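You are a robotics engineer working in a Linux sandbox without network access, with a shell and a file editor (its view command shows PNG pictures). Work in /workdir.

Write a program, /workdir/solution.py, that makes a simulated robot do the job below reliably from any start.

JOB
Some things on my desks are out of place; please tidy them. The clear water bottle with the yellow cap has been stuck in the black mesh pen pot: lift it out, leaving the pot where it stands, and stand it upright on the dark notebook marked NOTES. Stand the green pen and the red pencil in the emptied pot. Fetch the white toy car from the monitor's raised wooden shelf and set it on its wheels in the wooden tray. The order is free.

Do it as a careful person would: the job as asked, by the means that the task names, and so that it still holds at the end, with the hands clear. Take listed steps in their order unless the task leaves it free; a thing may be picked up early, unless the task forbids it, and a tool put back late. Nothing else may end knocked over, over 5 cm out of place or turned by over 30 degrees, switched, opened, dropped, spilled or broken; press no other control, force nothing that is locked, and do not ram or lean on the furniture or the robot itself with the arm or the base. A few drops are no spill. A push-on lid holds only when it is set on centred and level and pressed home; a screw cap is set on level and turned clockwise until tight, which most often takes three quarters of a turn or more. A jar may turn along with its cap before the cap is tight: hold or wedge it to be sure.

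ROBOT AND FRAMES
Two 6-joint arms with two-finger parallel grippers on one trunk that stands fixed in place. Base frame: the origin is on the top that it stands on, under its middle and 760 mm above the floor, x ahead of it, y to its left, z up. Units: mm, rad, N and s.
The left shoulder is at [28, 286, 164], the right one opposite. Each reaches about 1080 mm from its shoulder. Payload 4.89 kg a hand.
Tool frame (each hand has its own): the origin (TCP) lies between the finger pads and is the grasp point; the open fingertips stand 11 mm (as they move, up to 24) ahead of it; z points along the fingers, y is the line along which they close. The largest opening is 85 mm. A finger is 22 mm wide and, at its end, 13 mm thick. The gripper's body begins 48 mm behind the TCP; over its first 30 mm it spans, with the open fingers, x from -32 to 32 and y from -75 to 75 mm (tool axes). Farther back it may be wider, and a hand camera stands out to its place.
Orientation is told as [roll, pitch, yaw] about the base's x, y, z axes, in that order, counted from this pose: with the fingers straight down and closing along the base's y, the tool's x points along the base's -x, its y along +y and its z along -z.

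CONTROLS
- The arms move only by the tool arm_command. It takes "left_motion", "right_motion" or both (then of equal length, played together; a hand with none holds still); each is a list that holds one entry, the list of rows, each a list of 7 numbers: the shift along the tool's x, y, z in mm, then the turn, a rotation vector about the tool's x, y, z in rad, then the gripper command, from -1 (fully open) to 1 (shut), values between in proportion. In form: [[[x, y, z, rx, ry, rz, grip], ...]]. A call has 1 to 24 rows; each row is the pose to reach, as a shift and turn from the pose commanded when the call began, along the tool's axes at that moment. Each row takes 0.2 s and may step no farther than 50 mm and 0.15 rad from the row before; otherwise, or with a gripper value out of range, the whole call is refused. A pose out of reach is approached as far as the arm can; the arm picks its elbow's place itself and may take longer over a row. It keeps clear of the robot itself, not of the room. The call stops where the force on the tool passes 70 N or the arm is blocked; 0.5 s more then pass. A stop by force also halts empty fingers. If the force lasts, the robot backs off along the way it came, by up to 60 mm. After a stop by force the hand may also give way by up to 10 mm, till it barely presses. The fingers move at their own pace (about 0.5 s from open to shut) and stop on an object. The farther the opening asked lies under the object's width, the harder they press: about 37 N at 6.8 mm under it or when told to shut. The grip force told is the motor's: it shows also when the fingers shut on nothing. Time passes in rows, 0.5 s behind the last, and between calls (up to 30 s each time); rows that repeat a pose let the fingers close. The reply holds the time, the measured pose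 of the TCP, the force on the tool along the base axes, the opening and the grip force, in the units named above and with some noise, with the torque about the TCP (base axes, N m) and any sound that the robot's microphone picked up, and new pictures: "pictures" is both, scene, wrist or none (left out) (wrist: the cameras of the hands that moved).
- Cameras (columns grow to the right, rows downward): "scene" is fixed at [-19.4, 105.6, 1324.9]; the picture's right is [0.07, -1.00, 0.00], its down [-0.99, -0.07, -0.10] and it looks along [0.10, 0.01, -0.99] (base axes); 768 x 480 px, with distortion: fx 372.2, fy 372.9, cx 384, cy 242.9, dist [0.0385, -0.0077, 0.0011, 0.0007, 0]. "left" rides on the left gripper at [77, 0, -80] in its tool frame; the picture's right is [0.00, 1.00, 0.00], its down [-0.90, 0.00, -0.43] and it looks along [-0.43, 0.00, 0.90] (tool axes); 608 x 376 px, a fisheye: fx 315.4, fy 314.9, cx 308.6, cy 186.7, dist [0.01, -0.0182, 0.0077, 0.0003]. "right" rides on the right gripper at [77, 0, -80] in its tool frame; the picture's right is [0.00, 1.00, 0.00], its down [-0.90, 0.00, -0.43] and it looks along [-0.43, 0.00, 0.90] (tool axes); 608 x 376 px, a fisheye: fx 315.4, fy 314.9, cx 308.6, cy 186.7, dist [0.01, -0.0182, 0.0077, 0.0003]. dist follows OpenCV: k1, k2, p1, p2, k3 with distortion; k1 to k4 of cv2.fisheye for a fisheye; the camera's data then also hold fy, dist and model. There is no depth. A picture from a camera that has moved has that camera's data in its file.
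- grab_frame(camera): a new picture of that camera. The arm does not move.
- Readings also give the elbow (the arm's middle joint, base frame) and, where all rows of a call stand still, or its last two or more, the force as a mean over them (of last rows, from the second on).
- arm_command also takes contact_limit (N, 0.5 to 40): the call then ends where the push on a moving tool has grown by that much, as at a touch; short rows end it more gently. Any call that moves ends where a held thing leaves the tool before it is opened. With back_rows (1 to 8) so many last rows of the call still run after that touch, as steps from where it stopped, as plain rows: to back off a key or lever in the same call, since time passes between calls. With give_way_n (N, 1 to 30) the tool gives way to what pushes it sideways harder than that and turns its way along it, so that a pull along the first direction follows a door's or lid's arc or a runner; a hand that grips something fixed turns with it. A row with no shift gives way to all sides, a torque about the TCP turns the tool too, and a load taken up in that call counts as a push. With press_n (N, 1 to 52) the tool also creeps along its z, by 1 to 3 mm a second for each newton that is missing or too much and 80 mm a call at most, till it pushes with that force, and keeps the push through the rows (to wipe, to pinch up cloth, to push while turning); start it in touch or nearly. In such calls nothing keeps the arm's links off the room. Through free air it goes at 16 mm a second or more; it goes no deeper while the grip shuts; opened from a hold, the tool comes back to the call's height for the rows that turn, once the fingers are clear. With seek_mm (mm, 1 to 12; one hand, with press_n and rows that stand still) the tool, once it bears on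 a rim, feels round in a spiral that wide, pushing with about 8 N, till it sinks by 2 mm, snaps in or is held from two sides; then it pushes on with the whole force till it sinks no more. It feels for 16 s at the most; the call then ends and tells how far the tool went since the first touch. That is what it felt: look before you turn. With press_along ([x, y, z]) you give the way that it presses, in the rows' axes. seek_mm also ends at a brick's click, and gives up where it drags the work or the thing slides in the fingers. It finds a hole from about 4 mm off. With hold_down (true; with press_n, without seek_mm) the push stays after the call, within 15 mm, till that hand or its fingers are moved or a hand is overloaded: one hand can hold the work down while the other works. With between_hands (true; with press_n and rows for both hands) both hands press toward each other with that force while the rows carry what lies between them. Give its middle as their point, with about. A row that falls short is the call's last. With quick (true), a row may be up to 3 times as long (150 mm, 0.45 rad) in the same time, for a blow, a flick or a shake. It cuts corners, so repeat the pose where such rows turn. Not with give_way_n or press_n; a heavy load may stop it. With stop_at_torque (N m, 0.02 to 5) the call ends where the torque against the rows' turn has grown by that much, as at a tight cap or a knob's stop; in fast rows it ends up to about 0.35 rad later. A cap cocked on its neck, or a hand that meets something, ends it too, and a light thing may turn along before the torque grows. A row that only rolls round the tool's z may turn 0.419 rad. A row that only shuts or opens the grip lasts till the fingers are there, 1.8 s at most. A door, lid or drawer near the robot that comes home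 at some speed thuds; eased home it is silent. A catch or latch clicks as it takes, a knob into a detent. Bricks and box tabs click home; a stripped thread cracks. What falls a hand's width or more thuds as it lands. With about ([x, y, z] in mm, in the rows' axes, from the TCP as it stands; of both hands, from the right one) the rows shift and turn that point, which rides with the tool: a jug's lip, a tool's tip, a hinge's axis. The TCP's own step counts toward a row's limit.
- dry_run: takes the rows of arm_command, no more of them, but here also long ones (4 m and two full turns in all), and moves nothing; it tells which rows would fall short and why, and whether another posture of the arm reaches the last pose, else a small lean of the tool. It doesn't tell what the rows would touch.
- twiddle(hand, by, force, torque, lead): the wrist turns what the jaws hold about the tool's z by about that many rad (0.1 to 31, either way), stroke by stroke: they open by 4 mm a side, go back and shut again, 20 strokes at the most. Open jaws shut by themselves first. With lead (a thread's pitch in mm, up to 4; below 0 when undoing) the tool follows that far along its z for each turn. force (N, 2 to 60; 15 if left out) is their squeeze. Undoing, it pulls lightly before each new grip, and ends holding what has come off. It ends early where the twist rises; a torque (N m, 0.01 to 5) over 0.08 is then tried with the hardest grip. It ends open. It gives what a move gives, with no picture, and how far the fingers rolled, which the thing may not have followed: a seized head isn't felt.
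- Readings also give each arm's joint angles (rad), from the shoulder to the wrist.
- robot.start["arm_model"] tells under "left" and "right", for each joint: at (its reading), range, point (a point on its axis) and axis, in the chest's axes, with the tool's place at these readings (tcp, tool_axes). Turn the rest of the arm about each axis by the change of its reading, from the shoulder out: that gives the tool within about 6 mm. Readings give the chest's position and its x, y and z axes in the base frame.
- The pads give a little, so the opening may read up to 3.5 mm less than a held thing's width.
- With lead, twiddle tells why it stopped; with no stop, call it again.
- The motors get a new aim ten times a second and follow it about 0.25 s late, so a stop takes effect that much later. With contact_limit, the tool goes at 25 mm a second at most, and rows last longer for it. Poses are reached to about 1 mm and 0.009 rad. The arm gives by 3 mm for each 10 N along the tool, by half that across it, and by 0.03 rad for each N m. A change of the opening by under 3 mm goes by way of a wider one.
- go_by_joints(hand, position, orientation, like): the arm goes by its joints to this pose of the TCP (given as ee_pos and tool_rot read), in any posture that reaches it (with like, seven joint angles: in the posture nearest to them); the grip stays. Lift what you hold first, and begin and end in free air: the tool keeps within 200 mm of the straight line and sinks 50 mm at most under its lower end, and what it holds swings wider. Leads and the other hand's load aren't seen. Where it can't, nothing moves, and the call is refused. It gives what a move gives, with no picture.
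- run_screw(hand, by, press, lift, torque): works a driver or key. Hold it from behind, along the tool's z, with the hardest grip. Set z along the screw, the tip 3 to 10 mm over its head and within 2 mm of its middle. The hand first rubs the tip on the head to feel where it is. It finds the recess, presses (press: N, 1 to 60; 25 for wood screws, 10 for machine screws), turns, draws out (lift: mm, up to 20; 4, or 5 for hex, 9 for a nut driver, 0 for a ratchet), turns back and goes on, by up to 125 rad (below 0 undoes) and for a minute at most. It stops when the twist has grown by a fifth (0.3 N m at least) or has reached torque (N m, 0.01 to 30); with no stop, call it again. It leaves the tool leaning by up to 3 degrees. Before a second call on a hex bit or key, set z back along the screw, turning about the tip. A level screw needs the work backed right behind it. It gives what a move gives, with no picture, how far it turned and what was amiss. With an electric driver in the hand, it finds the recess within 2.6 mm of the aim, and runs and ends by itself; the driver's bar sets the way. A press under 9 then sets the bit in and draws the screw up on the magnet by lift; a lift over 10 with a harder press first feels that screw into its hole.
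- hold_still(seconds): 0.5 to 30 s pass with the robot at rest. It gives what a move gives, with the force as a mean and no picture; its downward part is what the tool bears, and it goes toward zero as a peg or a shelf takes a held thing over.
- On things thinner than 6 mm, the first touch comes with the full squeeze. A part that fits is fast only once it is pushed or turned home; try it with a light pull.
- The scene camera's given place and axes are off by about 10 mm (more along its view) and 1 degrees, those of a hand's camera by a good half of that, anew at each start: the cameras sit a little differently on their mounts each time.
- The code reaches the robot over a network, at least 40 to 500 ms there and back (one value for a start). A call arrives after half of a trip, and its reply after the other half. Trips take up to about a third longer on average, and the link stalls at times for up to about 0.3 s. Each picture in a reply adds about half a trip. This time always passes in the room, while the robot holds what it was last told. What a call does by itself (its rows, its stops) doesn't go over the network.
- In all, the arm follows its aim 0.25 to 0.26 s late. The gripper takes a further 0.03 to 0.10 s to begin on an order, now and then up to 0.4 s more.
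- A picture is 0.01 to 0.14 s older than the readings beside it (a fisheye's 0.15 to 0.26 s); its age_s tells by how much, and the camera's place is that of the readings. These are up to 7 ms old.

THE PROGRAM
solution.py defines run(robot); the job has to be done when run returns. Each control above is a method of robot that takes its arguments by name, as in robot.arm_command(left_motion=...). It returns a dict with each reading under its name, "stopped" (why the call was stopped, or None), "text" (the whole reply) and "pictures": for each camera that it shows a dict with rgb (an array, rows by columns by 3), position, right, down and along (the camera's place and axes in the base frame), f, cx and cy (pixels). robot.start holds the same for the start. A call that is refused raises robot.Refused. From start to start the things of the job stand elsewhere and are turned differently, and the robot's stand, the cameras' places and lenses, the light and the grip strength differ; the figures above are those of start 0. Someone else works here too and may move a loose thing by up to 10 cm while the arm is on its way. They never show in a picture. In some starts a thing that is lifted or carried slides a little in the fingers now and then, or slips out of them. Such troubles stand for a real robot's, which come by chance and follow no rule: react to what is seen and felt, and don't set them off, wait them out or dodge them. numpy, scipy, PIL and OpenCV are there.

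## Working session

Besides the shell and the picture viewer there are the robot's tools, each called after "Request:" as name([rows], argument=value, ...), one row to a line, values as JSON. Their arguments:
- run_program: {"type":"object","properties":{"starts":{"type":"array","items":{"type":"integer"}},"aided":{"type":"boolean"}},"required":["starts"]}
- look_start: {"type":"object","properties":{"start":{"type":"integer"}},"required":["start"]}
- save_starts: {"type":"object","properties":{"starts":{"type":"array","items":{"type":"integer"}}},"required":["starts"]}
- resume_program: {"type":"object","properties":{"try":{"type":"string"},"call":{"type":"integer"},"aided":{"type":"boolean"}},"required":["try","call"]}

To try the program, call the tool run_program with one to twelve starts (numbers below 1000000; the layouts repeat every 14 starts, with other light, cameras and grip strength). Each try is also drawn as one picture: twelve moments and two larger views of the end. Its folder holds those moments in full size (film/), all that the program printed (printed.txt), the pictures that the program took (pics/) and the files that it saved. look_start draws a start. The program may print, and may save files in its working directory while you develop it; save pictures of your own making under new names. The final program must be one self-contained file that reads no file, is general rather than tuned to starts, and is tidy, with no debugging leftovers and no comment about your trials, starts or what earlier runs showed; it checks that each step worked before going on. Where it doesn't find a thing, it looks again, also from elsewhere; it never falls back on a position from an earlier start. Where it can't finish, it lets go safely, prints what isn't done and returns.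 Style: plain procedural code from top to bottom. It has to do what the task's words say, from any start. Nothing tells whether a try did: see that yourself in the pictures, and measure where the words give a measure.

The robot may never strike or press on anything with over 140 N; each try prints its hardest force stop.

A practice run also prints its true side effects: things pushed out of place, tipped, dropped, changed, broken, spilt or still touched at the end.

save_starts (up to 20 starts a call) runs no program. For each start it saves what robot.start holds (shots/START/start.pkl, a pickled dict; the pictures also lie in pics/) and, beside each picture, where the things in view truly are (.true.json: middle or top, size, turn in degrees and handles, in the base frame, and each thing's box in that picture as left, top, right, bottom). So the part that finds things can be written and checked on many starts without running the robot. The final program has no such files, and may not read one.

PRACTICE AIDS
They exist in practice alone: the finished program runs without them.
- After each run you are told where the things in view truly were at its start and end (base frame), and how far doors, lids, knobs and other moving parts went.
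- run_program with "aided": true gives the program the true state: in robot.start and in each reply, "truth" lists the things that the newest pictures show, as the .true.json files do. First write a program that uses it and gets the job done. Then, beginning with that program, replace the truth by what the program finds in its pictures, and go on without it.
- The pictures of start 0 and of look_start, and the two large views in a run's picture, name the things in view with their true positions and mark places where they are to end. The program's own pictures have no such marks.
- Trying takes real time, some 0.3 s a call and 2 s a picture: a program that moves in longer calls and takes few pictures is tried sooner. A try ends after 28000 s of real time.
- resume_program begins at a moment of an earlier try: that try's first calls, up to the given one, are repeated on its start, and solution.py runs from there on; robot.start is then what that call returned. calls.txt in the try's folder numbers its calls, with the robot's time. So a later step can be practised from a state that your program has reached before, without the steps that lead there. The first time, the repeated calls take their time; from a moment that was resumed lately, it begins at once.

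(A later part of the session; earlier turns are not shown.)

```bash
cd /workdir/dev; cat p3_find.py; sed -n 120,300p ../runs/035_start122/log.txt | cut -c1-220
```

```text
# ---------------------------------------------------------------- finding things in the pictures

def tint(colours, name):
    """How much each colour looks like that of the named thing, from 0 to 1."""
    red, green, blue = np.moveaxis(colours / (colours.sum(-1, keepdims=True) + 20.0), -1, 0)
    value = {"pen": lambda: (green - np.maximum(red, blue)) / 0.08,
             "pencil": lambda: (red - 2 * green + blue) / 0.25,
             "cap": lambda: (green - blue - np.maximum(red - green, 4 * (green - red))) / 0.13,
             "tray": lambda: 1.4 - np.hypot(red - green - 0.1, green - blue - 0.11) / 0.05,
             "notebook": lambda: 1.6 - np.hypot(red - blue - 0.02, 2 * green - red - blue) / 0.05}[name]()
    return np.clip(value, 0.0, 1.0)


def top_view(views, centre, half, pitch, yaw=0.0):
    """Square picture of the level through the centre, merged from the views; what lies on that level comes out sharp."""
    steps = np.arange(-round(half / pitch), round(half / pitch) + 1) * pitch
    layers = np.sort([sample(view, grid(centre, yaw, steps, steps)) for view in views], axis=0)
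    count = np.isfinite(layers).sum(0, keepdims=True)
    return sum(np.take_along_axis(layers, np.maximum(middle, 0), 0)[0] for middle in ((count - 1) // 2, count // 2)) / 2


def best_match(picture, centre, half, pitch, rate):
    """Score, place and yaw at which a top view, turned every way, is rated highest within half of its centre."""
    picture, middle, best = np.nan_to_num(picture).astype(np.float32), len(picture) // 2, (-1.0, centre, 0.0)
    near = cv2.circle(np.zeros(picture.shape[:2], np.uint8), (middle, middle), int(half / pitch), 1, -1)
    for yaw in np.arange(0.0, 180.0, 3.0):
        turned = cv2.warpAffine(picture, cv2.getRotationMatrix2D((middle, middle), yaw, 1), near.shape)
        _, score, _, (column, row) = cv2.minMaxLoc(rate(turned), near)
        if score > best[0]:
            best = score, centre + pitch * ((column - middle) * flat(yaw) + (row - middle) * flat(yaw + 90)), yaw
    return best


def box_score(turned, name, pitch, labelled):
    """How well the notebook or the tray, lying along the rows, fits at each spot: by its four edges, colour and label."""
    long, short = (int(size / pitch) | 1 for size in BOXES[name][:2])
    seen, sides = (turned[..., 3] > 0.99).astype(np.float32), []
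    for axis, size, apart in ((0, (long, 1), short // 2), (1, (1, short), long // 2)):
        both = np.roll(seen, 1, axis) * np.roll(seen, -1, axis)
        step = np.clip(np.roll(turned[..., :2], 1, axis) - np.roll(turned[..., :2], -1, axis), -1, 1)
        edge = np.maximum(*(np.abs(cv2.blur(step[..., i] * both, size)) for i in (0, 1)))
        edge = cv2.dilate(edge / np.maximum(cv2.blur(both, size), 0.5), np.ones((3, 3), np.uint8))
        sides += [np.roll(edge, apart, axis), np.roll(edge, -apart, axis)]
    colour = cv2.blur(turned[..., 2], (long, short)) / np.maximum(cv2.blur(seen, (long, short)), 0.5)
    score = (np.min(sides, 0) + np.mean(sides, 0)) / 2 * colour
    if labelled:
        offset, height, length = (int(size / pitch) | 1 for size in LABEL)
        strip = cv2.blur(turned[..., 0], (height, length))
        label = np.clip(2 * (strip - np.maximum(np.roll(strip, height, 1), np.roll(strip, -height, 1))), 0, 1)
        score *= 0.4 + 0.6 * np.maximum(np.roll(label, offset, 1), np.roll(label, -offset, 1))
    return score


def find_box(views, name):
    """The notebook or the tray. At its last place less will do to know it again, as things may stand on it."""
    spots, pitch = np.array([on_level(view, [view.cx, view.cy - 40], BOXES[name][2])[0] for view in views]), 3.0
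    searches = [(spots.mean(0), 220 + np.linalg.norm(spots - spots.mean(0), axis=1).max(), name == "notebook", 0.42)]
    if name in state.places:
        searches.append((state.places[name].middle, 12, False, 0.35))
    for centre, half, labelled, least in searches:
        colours = top_view(views, centre, half + 135, pitch)
        total = colours.sum(-1) + 20
        layers = [np.log(total) / 0.2, (colours[..., 0] - colours[..., 2]) / total / 0.025,
                  tint(colours, name) * np.clip((720 - total) / 120, 0, 1), np.isfinite(total)]
        score, middle, yaw = best_match(np.dstack(layers), centre, half, pitch, lambda turned: box_score(turned, name, pitch, labelled))
        state.dbg = [score, half]  #dev
        if score > least:
            return SimpleNamespace(middle=middle, yaw=yaw, score=score)
    return None


def inside(box, name, point, margin):
    """Whether a point lies over the notebook or the tray, at least so far from its edges."""
    length, width, _ = BOXES[name]
    way = point - box.middle
    return abs(way @ flat(box.yaw)) < length / 2 - margin and abs(way @ flat(box.yaw + 90)) < width / 2 - margin


def floor_under(point):
    """Height of the desk, the notebook or the tray's floor under a point."""
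    return max((z for name, z in FLOORS.items() if name in state.places and inside(state.places[name], name, point, 0)), default=0.0)


def find_pot(views, half):
    """The middle of the pot's rim near its last place, as a thin dark ring that the views agree on."""
    centre, steps = state.places["pot"].middle, np.arange(-48.0, 49.0)
    radius, angle = np.hypot(*np.meshgrid(steps, steps)), np.arctan2(*np.meshgrid(steps, steps))
    off_rim = np.abs(radius - POT_RADIUS + 1.5)
    sectors = [np.floor(angle / np.pi * 6) == sector for sector in range(-6, 6)]
    rings = [(sector & (np.abs(off_rim - 4) < 1.5), sector & (off_rim < 1.2)) for sector in sectors]
    kernels = [beside / beside.sum() - rim / rim.sum() for beside, rim in rings]
    scores = []
    for view in views:
        light = np.log(top_view([view], centre, half + 50, 1.0)[..., 0] + 12)
        seen, light = np.isfinite(light).astype(np.float32), np.nan_to_num(light)
        whole = np.array([cv2.filter2D(seen, -1, np.abs(kernel), borderType=cv2.BORDER_CONSTANT) > 1.99 for kernel in kernels])
        darker = np.array([np.clip(cv2.filter2D(light, -1, kernel) / 0.3, -1, 1) for kernel in kernels])
        scores.append((whole * darker).sum(0) / np.maximum(whole.sum(0), 9))
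    _, score, _, (column, row) = cv2.minMaxLoc(np.sort(scores, 0)[-2:].mean(0))
    state.dbg = score  #dev
    moved = np.array([column, row, 0]) - len(scores[0]) // 2 * LEVEL
    return SimpleNamespace(middle=centre + moved) if score > (0.32 if np.linalg.norm(moved) < 6 else 0.42) else None


def coloured_run(view, name, middle, yaw):
    """Both ends of the coloured barrel of a pen or pencil near a guessed line, as they fall on its level."""
    along, across = np.arange(-140.0, 141.0), np.arange(-16.0, 17.0)
    for _ in range(2):
        colour = tint(sample(view, grid(middle, yaw, along, across)), name)
        hidden = np.isnan(colour[16])
        colour = np.nan_to_num(colour)
        ridge = np.maximum(colour[9:24] - np.maximum(np.median(colour[:8], 0), np.median(colour[25:], 0)), 0)
        strength = cv2.blur(ridge, (3, 5)).max(0)
        on = cv2.morphologyEx((strength > 0.45 * np.median(strength[110:171])).astype(np.uint8)[None], cv2.MORPH_CLOSE,
                              np.ones((1, 11), np.uint8))
        labels = cv2.connectedComponents(on)[1][0]
        run = np.flatnonzero(labels == labels[140])
        if not labels[140] or len(run) < 30:
            return None
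        rows, columns = np.meshgrid(across[9:24], along[run], indexing="ij")
        slope, offset = np.polyfit(columns.ravel(), rows.ravel(), 1, w=ridge[:, run].ravel() + 1e-6)
        ends = np.array([middle + s * flat(yaw) + (offset + slope * s) * flat(yaw + 90) for s in along[run[[0, -1]]]])
        middle, yaw = ends.mean(0), bearing(ends[1] - ends[0])
    return None if hidden[max(run[0] - 5, 0):run[-1] + 6].any() else ends


def stick_in(view, name):
    """Ends of the coloured barrel of a pen or pencil in one view, as they fall on the level where it would lie."""
    pitch, half, barrel = 2.0, 380.0, STICKS[name].barrel
    around = on_level(view, [view.cx, view.cy - 40], STICKS[name].radius)[0]

    def rate(turned):
        line = cv2.blur(turned, (1, 3))
        ridge = np.clip(line - np.maximum(np.roll(line, 6, 0), np.roll(line, -6, 0)), 0, 0.6) / 0.6
        return cv2.blur(ridge, (int(0.9 * barrel / pitch) | 1, 1))

    score, middle, yaw = best_match(tint(top_view([view], around, half + 80, pitch), name), around, half, pitch, rate)
    state.dbg = score  #dev
    return coloured_run(view, name, middle, yaw) if score > 0.4 else None


def sight(view, point):
    place = camera(view)[0]
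    return place, unit(point - place)


def find_barrel(views, name):
    """Ends of a stick's barrel and the views that agree on them. Three must agree if a part of it is covered."""
    stick, found = STICKS[name], []
    for view in views:
        if name not in view.barrels:
            view.barrels[name] = stick_in(view, name)
    seen = [(view, view.barrels[name]) for view in views if view.barrels[name] is not None]
    for group in (group for size in (2, 3) for group in combinations(seen, size)):
        way = group[0][1][1] - group[0][1][0]
        lines = [[sight(view, end) for end in (ends if (ends[1] - ends[0]) @ way > 0 else ends[::-1])] for view, ends in group]
        ends, misses = map(np.array, zip(*[crossing(sights) for sights in zip(*lines)]))
        length, lying = np.linalg.norm(ends[1] - ends[0]), floor_under(ends.mean(0)) + stick.radius
        misfit = misses.max() + 0.3 * abs(length - stick.barrel)
        parallax = max(np.linalg.norm(a[0][1] - b[0][1]) for a, b in combinations(lines, 2))
        whole = misfit < 4 and -12 < ends[:, 2].min() and ends[:, 2].max() < 125
        covered = len(group) == 3 and misses.max() < 2.5 and np.abs(ends[:, 2] - lying).max() < 12 and length < stick.barrel - 12
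        if parallax > 0.2 and (whole or covered):
            if ends[:, 2].mean() < lying + 7:
                ends = np.mean([[place + way * (lying - place[2]) / way[2] for place, way in line] for line in lines], 0)
            found.append((misfit - 2 * len(group) - 2 * parallax + 10 * covered, ends, [view for view, _ in group]))
    return min(found, key=lambda entry: entry[0])[1:] if found else (None, [])


def find_stick(views, name):
    """A lying pen or pencil: both its ends, and the pull that gets it out from under anything that covers one."""
    ends, views = find_barrel(views, name)
    if ends is None:
        return None
    posts = np.array([*obstacles(), *[(*arm_base(hand)[:2], BASE_RADIUS, 0) for hand in SIDE]])
    room, ends = zip(*sorted(((np.min(np.linalg.norm(posts[:, :2] - end[:2], axis=1) - posts[:, 2]), end) for end in ends),
                             key=lambda entry: entry[0]))
    way, (short, long) = unit(ends[1] - ends[0]), STICKS[name].overhang
    missing = STICKS[name].barrel - np.linalg.norm(ends[1] - ends[0])
    state.dbg = round(missing), np.round(room), len(views)  #dev
    if missing > 14:
        ends = np.array([ends[0] - (missing + long) * way, ends[1] + short * way])
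        pull = (missing + long + 15) * way
        return SimpleNamespace(middle=ends.mean(0), ends=ends, overhangs=(long, short), pull=pull) if room[0] < 25 else None
    contrasts = []
    for end, out in ((ends[0], -way), (ends[1], way)):
        points = end + np.linspace(short + 3, long - 3, 12)[None, :, None] * out
        points = points + np.array([-10, -1, 1, 10])[:, None, None] * unit(np.cross(way, UP))
        light = np.log(np.array([sample(view, points) for view in views]) + 15)
        contrasts.append(np.abs(np.nan_to_num(light[:, 1] + light[:, 2] - light[:, 0] - light[:, 3]).mean(1)).sum())
    state.dbg += (np.round(contrasts, 1),)  #dev
    first, last = (long, short) if contrasts[0] > contrasts[1] else (short, long)
    ends = np.array([ends[0] - first * way, ends[1] + last * way])
    return SimpleNamespace(middle=ends.mean(0), ends=ends, overhangs=(first, last), pull=np.zeros(3))


def barrel_end(view, name, start, way):
    """How far the coloured barrel of a stick seems to reach from a point along a line, or None if it is not there."""
    along, across = np.arange(20.0, 140.0), np.arange(-14.0, 15.0)
    points = start + along[None, :, None] * way + across[:, None, None] * view.tool[1][:, 1]
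    colour = np.nan_to_num(tint(sample(view, points), name))
    ridge = cv2.blur(colour, (1, 3))[8:21].max(0) - np.minimum(colour[:4].mean(0), colour[-4:].mean(0))
    on = cv2.morphologyEx(np.uint8(ridge > 0.5 * max(np.percentile(ridge, 90), 0.5))[None], cv2.MORPH_CLOSE, np.ones((1, 9), np.uint8))
    count, _, runs, _ = cv2.connectedComponentsWithStats(on)
    first, _, length = max(runs[1:, :3].tolist(), key=lambda run: run[2], default=(0, 0, 0))
    return along[first + length - 1] if length >= 12 else None


def leaning_in_pot(views, name, pot):
    """The way that a stick leans in the pot, or None unless all views show its barrel in there, well above the floor."""
    steps, spots = np.arange(-POT_RADIUS, POT_RADIUS + 1), []
    within = np.hypot(*np.meshgrid(steps, steps)) < POT_RADIUS
    for z in range(45, 96, 10):
        points = grid(pot * LEVEL + z * UP, 0, steps, steps)
        layers = np.array([cv2.blur(tint(sample(view, points), name), (3, 3)) for view in views])
        agreed = within & (np.isfinite(layers).sum(0) >= 2) & (np.nan_to_num(layers, nan=1.0).min(0) > 0.55)
        if agreed.any():
            spots.append(points[agreed].mean(0))
    state.dbg = np.round([spot - pot * LEVEL for spot in spots]).tolist()  #dev
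    return bearing(spots[-1] - pot) if len(spots) >= 2 and spots[0][2] < 70 else None


def patches_in(view, name):
    """Outlines and lines of sight of the patches that have the colour of the cap or of the car."""
    colours, visible = cv2.GaussianBlur(view.rgb, (0, 0), 0.8).astype(float), unhidden(view)
    if name == "cap":
        yellow = tint(colours, name)
        masks = [cv2.morphologyEx(np.uint8(mask), cv2.MORPH_OPEN, np.ones((3, 3), np.uint8))
                 for mask in (yellow > 0.5, (yellow > 0.3) | (colours[..., :2].min(-1) > 240))]
    else:
        white = colours.min(-1) * (colours.min(-1) > 0.78 * colours.max(-1))
        masks = [cv2.morphologyEx(np.uint8(white > limit), cv2.MORPH_CLOSE, np.ones((5, 5), np.uint8))
                 for limit in (235, 210, 180, 150, 125, 100, 75)]
    border = cv2.erode(visible, np.ones((3, 3), np.uint8), borderValue=0) == 0
    patches = []
    for mask in masks:
        for outline in cv2.findContours(mask * visible, cv2.RETR_EXTERNAL, cv2.CHAIN_APPROX_NONE)[0]:
            hull = cv2.convexHull(outline)
            moments = cv2.moments(hull)
            if moments["m00"] > 120 and not border[outline[:, 0, 1], outline[:, 0, 0]].any():
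                direction = rays(view, [moments["m10"] / moments["m00"], moments["m01"] / moments["m00"]])[0]
                patches.append(SimpleNamespace(view=view, hull=hull[:, 0], sight=(camera(view)[0], direction)))
    return patches
< truncated lines 246-260 >
...cap")))
    found = [cap.middle for cap in caps if np.linalg.norm(cap.middle - near) < 13]
    return SimpleNamespace(middle=np.median(found, axis=0)) if found else None


def refind_cap(view, near):
    """The middle of the cap in one close view. Where two searches have led to the same place, that outweighs this view."""
    cap = cap_near([view], near)
    if not cap and np.linalg.norm(near - state.missed_cap) > 10:
        state.missed_cap = near.copy()
        raise Trouble("the cap is not where it was")
    return cap.middle if cap else near


def car_from(patch, z):
    """A guess at the car, if the patch has about its size when it lies on this level."""
    corners = on_level(patch.view, patch.hull, z)[:, :2].astype(np.float32)
    middle, size, yaw = cv2.minAreaRect(corners)
    (length, width), yaw = (size, yaw) if size[0] > size[1] else (size[::-1], yaw + 90)
    # A slanting view adds the car's flank to its outline.
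    longer, wider = (CAR_HEIGHT * abs(patch.sight[1] @ flat(way) / patch.sight[1][2]) for way in (yaw, yaw + 90))
    if -10 < length - CAR_LENGTH < 8 + longer and 12 < width < CAR_WIDTH + 8 + wider:
        return SimpleNamespace(middle=np.array([*middle, z]), yaw=yaw)
    return None


def guesses(views, name):
    """Places at which several views show a patch like the cap or the car, those with most views first."""
    measure, spots = cap_from if name == "cap" else car_from, []
    for a, b in combinations([patch for view in views for patch in patches_in(view, name)], 2):
        normal, apart = np.cross(a.sight[1], b.sight[1]), a.sight[0] - b.sight[0]
        if a.view is not b.view and np.linalg.norm(normal) > 0.1 and abs(apart @ unit(normal)) < 5:
            point = crossing([a.sight, b.sight])[0]
            if -15 < point[2] < a.sight[0][2] - 60 and measure(a, point[2]) and measure(b, point[2]):
                spots.append((point, a, b))
    while spots:
        groups = [({id(patch.view): patch for other, *pair in spots if np.linalg.norm(other - point) < 20 for patch in pair}, point)
                  for point, _, _ in spots]
        group, centre = max(groups, key=lambda entry: len(entry[0]))
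        spots = [spot for spot in spots if np.linalg.norm(spot[0] - centre) >= 20]
        steepest_first = sorted(group.values(), key=lambda patch: patch.sight[1][2])
        z = crossing([patch.sight for patch in steepest_first])[0][2]
        yield from [guess for guess in (measure(patch, z) for patch in steepest_first) if guess][:1]


def fit_car(views, guess, heights=(-10, -6, -2, 2, 6, 10)):
    """The place, yaw and roll near a guess at which the car's windows and wheels show best, or None if they do not."""
    marks, steps = np.concatenate([CAR_MARKS, CAR_MARKS * [1, -1, 1]]), np.arange(-10.0, 11.0, 2.0)
    spots = guess.middle + np.array(list(product(steps, steps, heights)))
    angles = np.array(list(product((0, 90, 118, 180, -118, -90), guess.yaw + np.array([-5, 0, 5, 175, 180, 185]))))
    turned = np.einsum("aij,mpj->ampi", Rotation.from_euler("xz", angles, degrees=True).as_matrix(), marks)
    total = weight = 0.0
    for view in views:
        light = np.log(sample(view, spots[:, None] + turned[:, :, :3].reshape(-1, 3)).min(-1) + 15)
        light = light.reshape(len(spots), len(angles), len(marks), 3)
        contrast = np.clip(light[..., 1:].min(-1) - light[..., 0], -0.5, 1.0)
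        facing = np.minimum(turned[:, :, 3] @ sight(view, guess.middle)[1], 0)**2 * np.isfinite(contrast)
        total, weight = total + (facing * np.nan_to_num(contrast)).sum(-1), weight + facing.sum(-1)
    scores = total / (weight + 1.0)
    roll, yaw = angles[scores.max(0).argmax()]
    spot, angle = np.nonzero((scores > 0.93 * scores.max()) & (np.abs(angles - [roll, yaw]).sum(1) < 15))
    state.dbg = scores.max(0).reshape(6, 6).max(1).round(2)  #dev
    if scores.max() < 0.5:
        return None
    return SimpleNamespace(middle=spots[spot].mean(0), roll=roll, yaw=angles[angle, 1].mean(), score=scores.max())


def find_car(views):
    """The best fit among the guesses. Near the car's last place, a single view is enough for a guess."""
    cars = list(guesses(views, "car"))
    if "car" in state.places:
        last = state.places["car"].middle
        for patch in (patch for view in views for patch in patches_in(view, "car")):
            car = car_from(patch, floor_under(last) + CAR_MIDDLE)
            if car and np.linalg.norm((car.middle - last)[:2]) < 150:
                cars += [car] if all(np.linalg.norm(car.middle - other.middle) > 8 for other in cars) else []
    return max(filter(None, (fit_car(views, car) for car in cars)), key=lambda car: car.score, default=None)


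def find(views, name):
    """A thing in these views, or None. It has a middle, and a yaw or ends if it is long."""
    if name == "cap":
        return next(guesses(views, name), None) or (cap_near(views, state.places[name].middle) if name in state.places else None)
    if name == "car":
        return find_car(views)
    if name in STICKS:
        return find_stick(views, name)
    return find_pot(views, 110) if name == "pot" else find_box(views, name)
404 749.7 set_opening 0 12.4 [126.1 -61.   26.3 -65.2 -34.9]
406 750.8 barrel_end 98 59.0
408 754.6 stop stopped in row 7 (left hand): the held thing left the tool; the comman [133.1, -63.9, 200.8] [0.6, 0.0, -0.9]
408 754.6 !! pen into the pot: the left arm did not get where it should (stopped in row 7 (left hand): the held thing left the tool; the commanded pose is now the measured one)
409 756.0 set_opening 25.0 24.9 [133.  -63.9 200.7 -65.4 -33.7]
420 768.8 find_pot 3 [399.2   3.   96. ] 0.76
420 768.8 find pot 99-101 [399.2   3.   96. ] err [-0.8  3.  47. ] 
420 768.8 leaning_in_pot pen None []
426 776.0 find_pot 2 [400.2   2.   96. ] 0.63
426 776.0 find pot 102-103 [400.2   2.   96. ] err [ 0.2  2.  47. ] 
432 783.2 find pen 104-105 [107.3 -27.6   5. ] err [-1.7  0.4 -1. ] (51.0, 9.0) 
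433 783.2 plan_into_pot left pen [127. -67.  27. -64. -35.] -60 51.0 -35
434 787.1 set_opening 28.0 28.5 [  91.9 -115.8  318.2  -65.3   -9.9]
437 791.4 barrel_end 106 59.0
439 796.5 set_opening 0 10.0 [127.  -67.8  26.4 -64.  -34.9]
441 797.6 barrel_end 107 60.0
443 802.4 stop stopped in row 12 (left hand): the held thing left the tool; the comma [259.3, -72.3, 236.9] [0.1, -1.1, -0.5]
443 802.4 SOUND thud
443 802.4 !! pen into the pot: the left arm did not get where it should (stopped in row 12 (left hand): the held thing left the tool; the commanded pose is now the measured one)
444 803.9 set_opening 25.0 24.5 [259.4 -72.3 236.4 -61.7 -22.8]
454 814.7 find_pot 3 [399.2   3.   96. ] 0.76
454 814.7 find pot 108-110 [399.2   3.   96. ] err [-0.8  3.  47. ] 
454 814.7 leaning_in_pot pen None []
460 822.0 find_pot 2 [400.2   2.   96. ] 0.68
460 822.0 find pot 111-112 [400.2   2.   96. ] err [ 0.2  2.  47. ] 
466 829.1 find pen 113-114 [250.9 -64.4   5. ] err [-1.1 -0.4 -6. ] (9.0, 51.0) 
467 829.1 plan_into_pot left pen [ 213.  -54.   27. -195.  -25.] -180 9.0 -21
468 835.0 set_opening 28.0 28.0 [ 228.7 -130.7  318.9  -53.4  -10.1]
472 845.3 barrel_end 115 102.0
474 850.2 set_opening 0 9.3 [ 212.1  -53.3   26.6 -195.3  -25. ]
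476 851.3 barrel_end 116 104.0
480 857.2 find_pot 1 [399.2  -0.   96. ] 0.72
483 861.1 barrel_end 118 104.0
483 861.1 hanging_stick [93.4 -0.  67.8] 25 planned [90.7 -0.  66.5] truth (84, [135.0, 278.0], 'est foot z', array([417.8,  -0. , 137. ]))
486 870.6 stop stopped in row 14 (left hand): the force on the tool changed by as muc [403.8, 0.1, 121.8] [-0.1, -0.9, 1.4]
487 872.1 set_opening 16.3 16.0 [ 403.9    0.1  121.8 -179.6   51. ]
498 888.9 find_pot 3 [398.2   3.   96. ] 0.78
498 888.9 find pot 119-121 [398.2   3.   96. ] err [-1.8  3.  47. ] 
498 888.9 leaning_in_pot pen 180.0 [[-7.0, -2.0, 45.0], [-10.0, -2.0, 55.0], [-14.0, -2.0, 65.0], [-17.0, -1.0, 75.0], [-19.0, -0.0, 85.0], [-21.0, 0.0, 95.0]]
504 896.3 find_pot 2 [400.2   3.   96. ] 0.62
504 896.3 find pot 122-123 [400.2   3.   96. ] err [ 0.2  3.  47. ] 
510 903.4 find pencil 124-125 [ 247.4 -121.1    4. ] err [-1.6 10.9  0. ] (13.0, 24.0) 
511 903.4 plan_into_pot left pencil [ 249. -149.   27.  -87.  -35.] -180 24.0 -16
512 909.5 set_opening 28.0 28.5 [ 213.7 -192.   320.5  -57.8  -10. ]
515 914.2 barrel_end 126 87.0
517 919.1 set_opening 0 7.9 [ 251.1 -149.7   27.3  -86.4  -35. ]
519 920.2 barrel_end 127 87.0
523 927.6 find_pot 1 [399.2  -0.   96. ] 0.81
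526 931.3 barrel_end 129 86.0
526 931.3 hanging_stick [80.9  0.  86.5] 36 planned [81.2  0.  84.4] truth (76, [148.0, 317.0], 'est foot z', array([414.3,   9.3, 137.5]))
530 942.5 set_opening 14.9 15.0 [ 402.4    9.7  114.7 -180.    39.7]
541 958.5 find_pot 3 [398.2   3.   96. ] 0.75
541 958.5 find pot 130-132 [398.2   3.   96. ] err [-1.8  3.  47. ] 
541 958.5 leaning_in_pot pencil 169.89719740098886 [[7.0, 3.0, 45.0], [1.0, 3.0, 55.0], [-6.0, 4.0, 65.0], [-13.0, 5.0, 75.0], [-21.0, 5.0, 85.0], [-28.0, 5.0, 95.0]]
547 966.6 find cap 133-134 [ 440.9 -156.9  215. ] err [ 1.9  1.1 -8. ] 
547 966.6 find notebook 133-134 [ 438.9 -163.4   13. ] err [-1.1 -3.4  6. ] yaw 3 (-88.0) [  0.69 279.8 ]
553 975.2 find car 135-136 [525.4  62.9  15.5] err [-1.6 -0.1 -2.5] yaw 0 (0.0) roll 0.0 (tilt 0) 0.88 
553 975.2 find tray 135-136 [530.1  63.1  45. ] err [ 0.1  3.1 22. ] yaw 90 (90.0) [  0.8  279.56]
562 987.3 find_pot 3 [398.2   3.   96. ] 0.72
562 987.3 find pot 137-139 [398.2   3.   96. ] err [-1.8  3.  47. ] 
562 987.3 leaning_in_pot pen None []
571 997.7 find_pot 3 [398.2   3.   96. ] 0.75
571 997.7 find pot 140-142 [398.2   3.   96. ] err [-1.8  3.  47. ] 
571 997.7 leaning_in_pot pencil 168.9911661022541 [[8.0, 3.0, 45.0], [2.0, 4.0, 55.0], [-6.0, 4.0, 65.0], [-13.0, 5.0, 75.0], [-21.0, 5.0, 85.0], [-27.0, 5.0, 95.0]]
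577 1004.7 find_pot 2 [400.2   3.   96. ] 0.56
577 1004.7 find pot 143-144 [400.2   3.   96. ] err [ 0.2  3.  47. ] 
583 1011.5 find pen 145-146 None 
586 1015.2 find pen 145-147 None 
589 1018.9 find pen 145-148 None 
592 1023.0 find pen 145-149 None 
595 1027.5 find pen 145-150 None 
598 1032.3 find pen 146-151 None 
601 1037.4 find pen 147-152 None 
604 1041.4 find pen 148-153 None 
607 1046.7 find pen 149-154 None 
610 1051.1 find pen 150-155 None 
613 1056.1 find pen 151-156 None 
616 1060.2 find pen 152-157 None 
619 1064.9 find pen 153-158 None 
622 1070.4 find pen 154-159 None 
625 1075.2 find pen 155-160 None 
628 1080.1 find pen 156-161 None 
631 1085.1 find pen 157-162 None 
669 1131.8 calibrate (np.int64(1124), np.float64(0.581861273967762)) [-0.001 -0.001  0.005  8.156  1.558  5.37 ]
669 1131.8 find cap 163-173 [ 437.7 -157.4  220.1] err [-1.3  0.6 -2.9] 
669 1131.8 find notebook 163-173 [ 434.9 -161.3   13. ] err [-5.1 -1.3  6. ] yaw 3 (-88.0) [  0.84 423.21]
669 1131.8 find tray 163-173 [528.8  62.7  45. ] err [-1.2  2.7 22. ] yaw 90 (90.0) [  0.83 421.86]
669 1131.8 find pen 163-173 None 
669 1131.8 find pencil 163-173 None 
669 1131.8 find car  None 
669 1131.8 survey 1221
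675 1155.4 find_pot 2 [399.2  -1.   96. ] 0.55
675 1155.4 find pot 175-176 [399.2  -1.   96. ] err [-0.8 -1.  47. ] 
681 1162.1 find pen 177-178 None 
684 1166.1 find pen 177-179 None 
687 1169.7 find pen 177-180 None 
690 1173.8 find pen 177-181 None 
693 1178.2 find pen 177-182 None 
696 1183.1 find pen 178-183 None 
699 1188.2 find pen 179-184 None 
702 1192.3 find pen 180-185 None 
705 1197.5 find pen 181-186 None 
708 1201.9 find pen 182-187 None 
711 1207.0 find pen 183-188 None 
714 1211.0 find pen 184-189 None 
717 1215.5 find pen 185-190 None 
720 1221.1 find pen 186-191 None 
723 1226.1 find pen 187-192 None 
726 1231.2 find pen 188-193 None 
729 1235.4 find pen 189-194 None 
729 1235.4 !! pen into the pot: neither arm can see and take the pen
740 1251.2 find_pot 3 [400.2  -1.   96. ] 0.51
740 1251.2 find pot 195-197 [400.2  -1.   96. ] err [ 0.2 -1.  47. ] 
740 1251.2 leaning_in_pot pen None []
746 1258.2 find_pot 2 [399.2  -1.   96. ] 0.56
746 1258.2 find pot 198-199 [399.2  -1.   96. ] err [-0.8 -1.  47. ] 
752 1265.1 find pen 200-201 None 
755 1269.2 find pen 200-202 None 
758 1273.0 find pen 200-203 None 
761 1277.0 find pen 200-204 None 
764 1281.6 find pen 200-205 None 
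767 1286.3 find pen 201-206 None 
770 1291.5 find pen 202-207 None 
773 1295.5 find pen 203-208 None 
776 1300.8 find pen 204-209 None 
779 1305.4 find pen 205-210 None 
782 1310.5 find pen 206-211 None 
785 1314.7 find pen 207-212 None 
788 1319.2 find pen 208-213 None 
791 1324.6 find pen 209-214 None 
794 1329.8 find pen 210-215 None 
797 1334.9 find pen 211-216 None 
800 1339.1 find pen 212-217 None 
862 1408.2 calibrate (np.int64(1278), np.float64(0.5886156832346292)) [  0.     -0.003   0.005   0.06    0.041 -16.683]
862 1408.2 find cap 218-228 [ 438.4 -152.6  220.7] err [-0.6  5.4 -2.3] 
862 1408.2 find notebook 218-228 [ 438.4 -160.7   13. ] err [-1.6 -0.7  6. ] yaw 0 (-88.0) [  0.77 422.18]
862 1408.2 find tray 218-228 [525.6  61.8  45. ] err [-4.4  1.8 22. ] yaw 90 (90.0) [  0.74 420.84]
862 1408.2 find pen 218-228 None 
862 1408.2 find pencil 218-228 None 
862 1408.2 find car 230-236 None 
862 1408.2 survey 2405
869 1447.2 find_pot 2 [400.2   3.   96. ] 0.5
869 1447.2 find pot 238-239 [400.2   3.   96. ] err [ 0.2  3.  47. ] 
875 1454.0 find pen 240-241 None 
878 1458.1 find pen 240-242 None 
881 1461.9 find pen 240-243 None 
884 1466.1 find pen 240-244 None 
887 1470.7 find pen 240-245 None 
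890 1475.4 find pen 241-246 None 
893 1480.5 find pen 242-247 None 
896 1484.7 find pen 243-248 None 
899 1490.0 find pen 244-249 None 
902 1494.5 find pen 245-250 None 
905 1499.7 find pen 246-251 None 
908 1503.8 find pen 247-252 None 
911 1508.5 find pen 248-253 None 
914 1513.7 find pen 249-254 None 
917 1518.7 find pen 250-255 None 
920 1523.9 find pen 251-256 None 
923 1528.0 find pen 252-257 None 
923 1528.0 !! pen into the pot: neither arm can see and take the pen
934 1544.0 find_pot 3 [398.2   3.   96. ] 0.76
934 1544.0 find pot 258-260 [398.2   3.   96. ] err [-1.8  3.  47. ] 
934 1544.0 leaning_in_pot pen -173.99099404250546 [[-16.0, -6.0, 65.0], [-18.0, -4.0, 75.0], [-19.0, -2.0, 85.0]]
940 1552.1 find cap 261-262 [ 439.7 -157.   220.7] err [ 0.7  1.  -2.3] 
940 1552.1 find notebook 261-262 [ 437.  -158.7   13. ] err [-3.   1.3  6. ] yaw 0 (-88.0) [  0.58 281.82]
946 1561.0 find car 263-264 [525.8  63.2  15.4] err [-1.2  0.2 -2.6] yaw 360 (0.0) roll 0.0 (tilt 0) 0.88 
946 1561.0 find tray 263-264 [528.5  62.2  45. ] err [-1.5  2.2 22. ] yaw 90 (90.0) [  0.78 281.23]
955 1573.3 find_pot 3 [398.2   3.   96. ] 0.71
955 1573.3 find pot 265-267 [398.2   3.   96. ] err [-1.8  3.  47. ] 
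955 1573.3 leaning_in_pot pen None []
964 1583.8 find_pot 3 [398.2   3.   96. ] 0.71
964 1583.8 find pot 268-270 [398.2   3.   96. ] err [-1.8  3.  47. ] 
964 1583.8 leaning_in_pot pencil 169.34969892869077 [[8.0, 3.0, 45.0], [2.0, 4.0, 55.0], [-5.0, 4.0, 65.0], [-12.0, 5.0, 75.0], [-20.0, 5.0, 85.0], [-27.0, 5.0, 95.0]]
966 1591.9 !! Not done: pen into the pot
```

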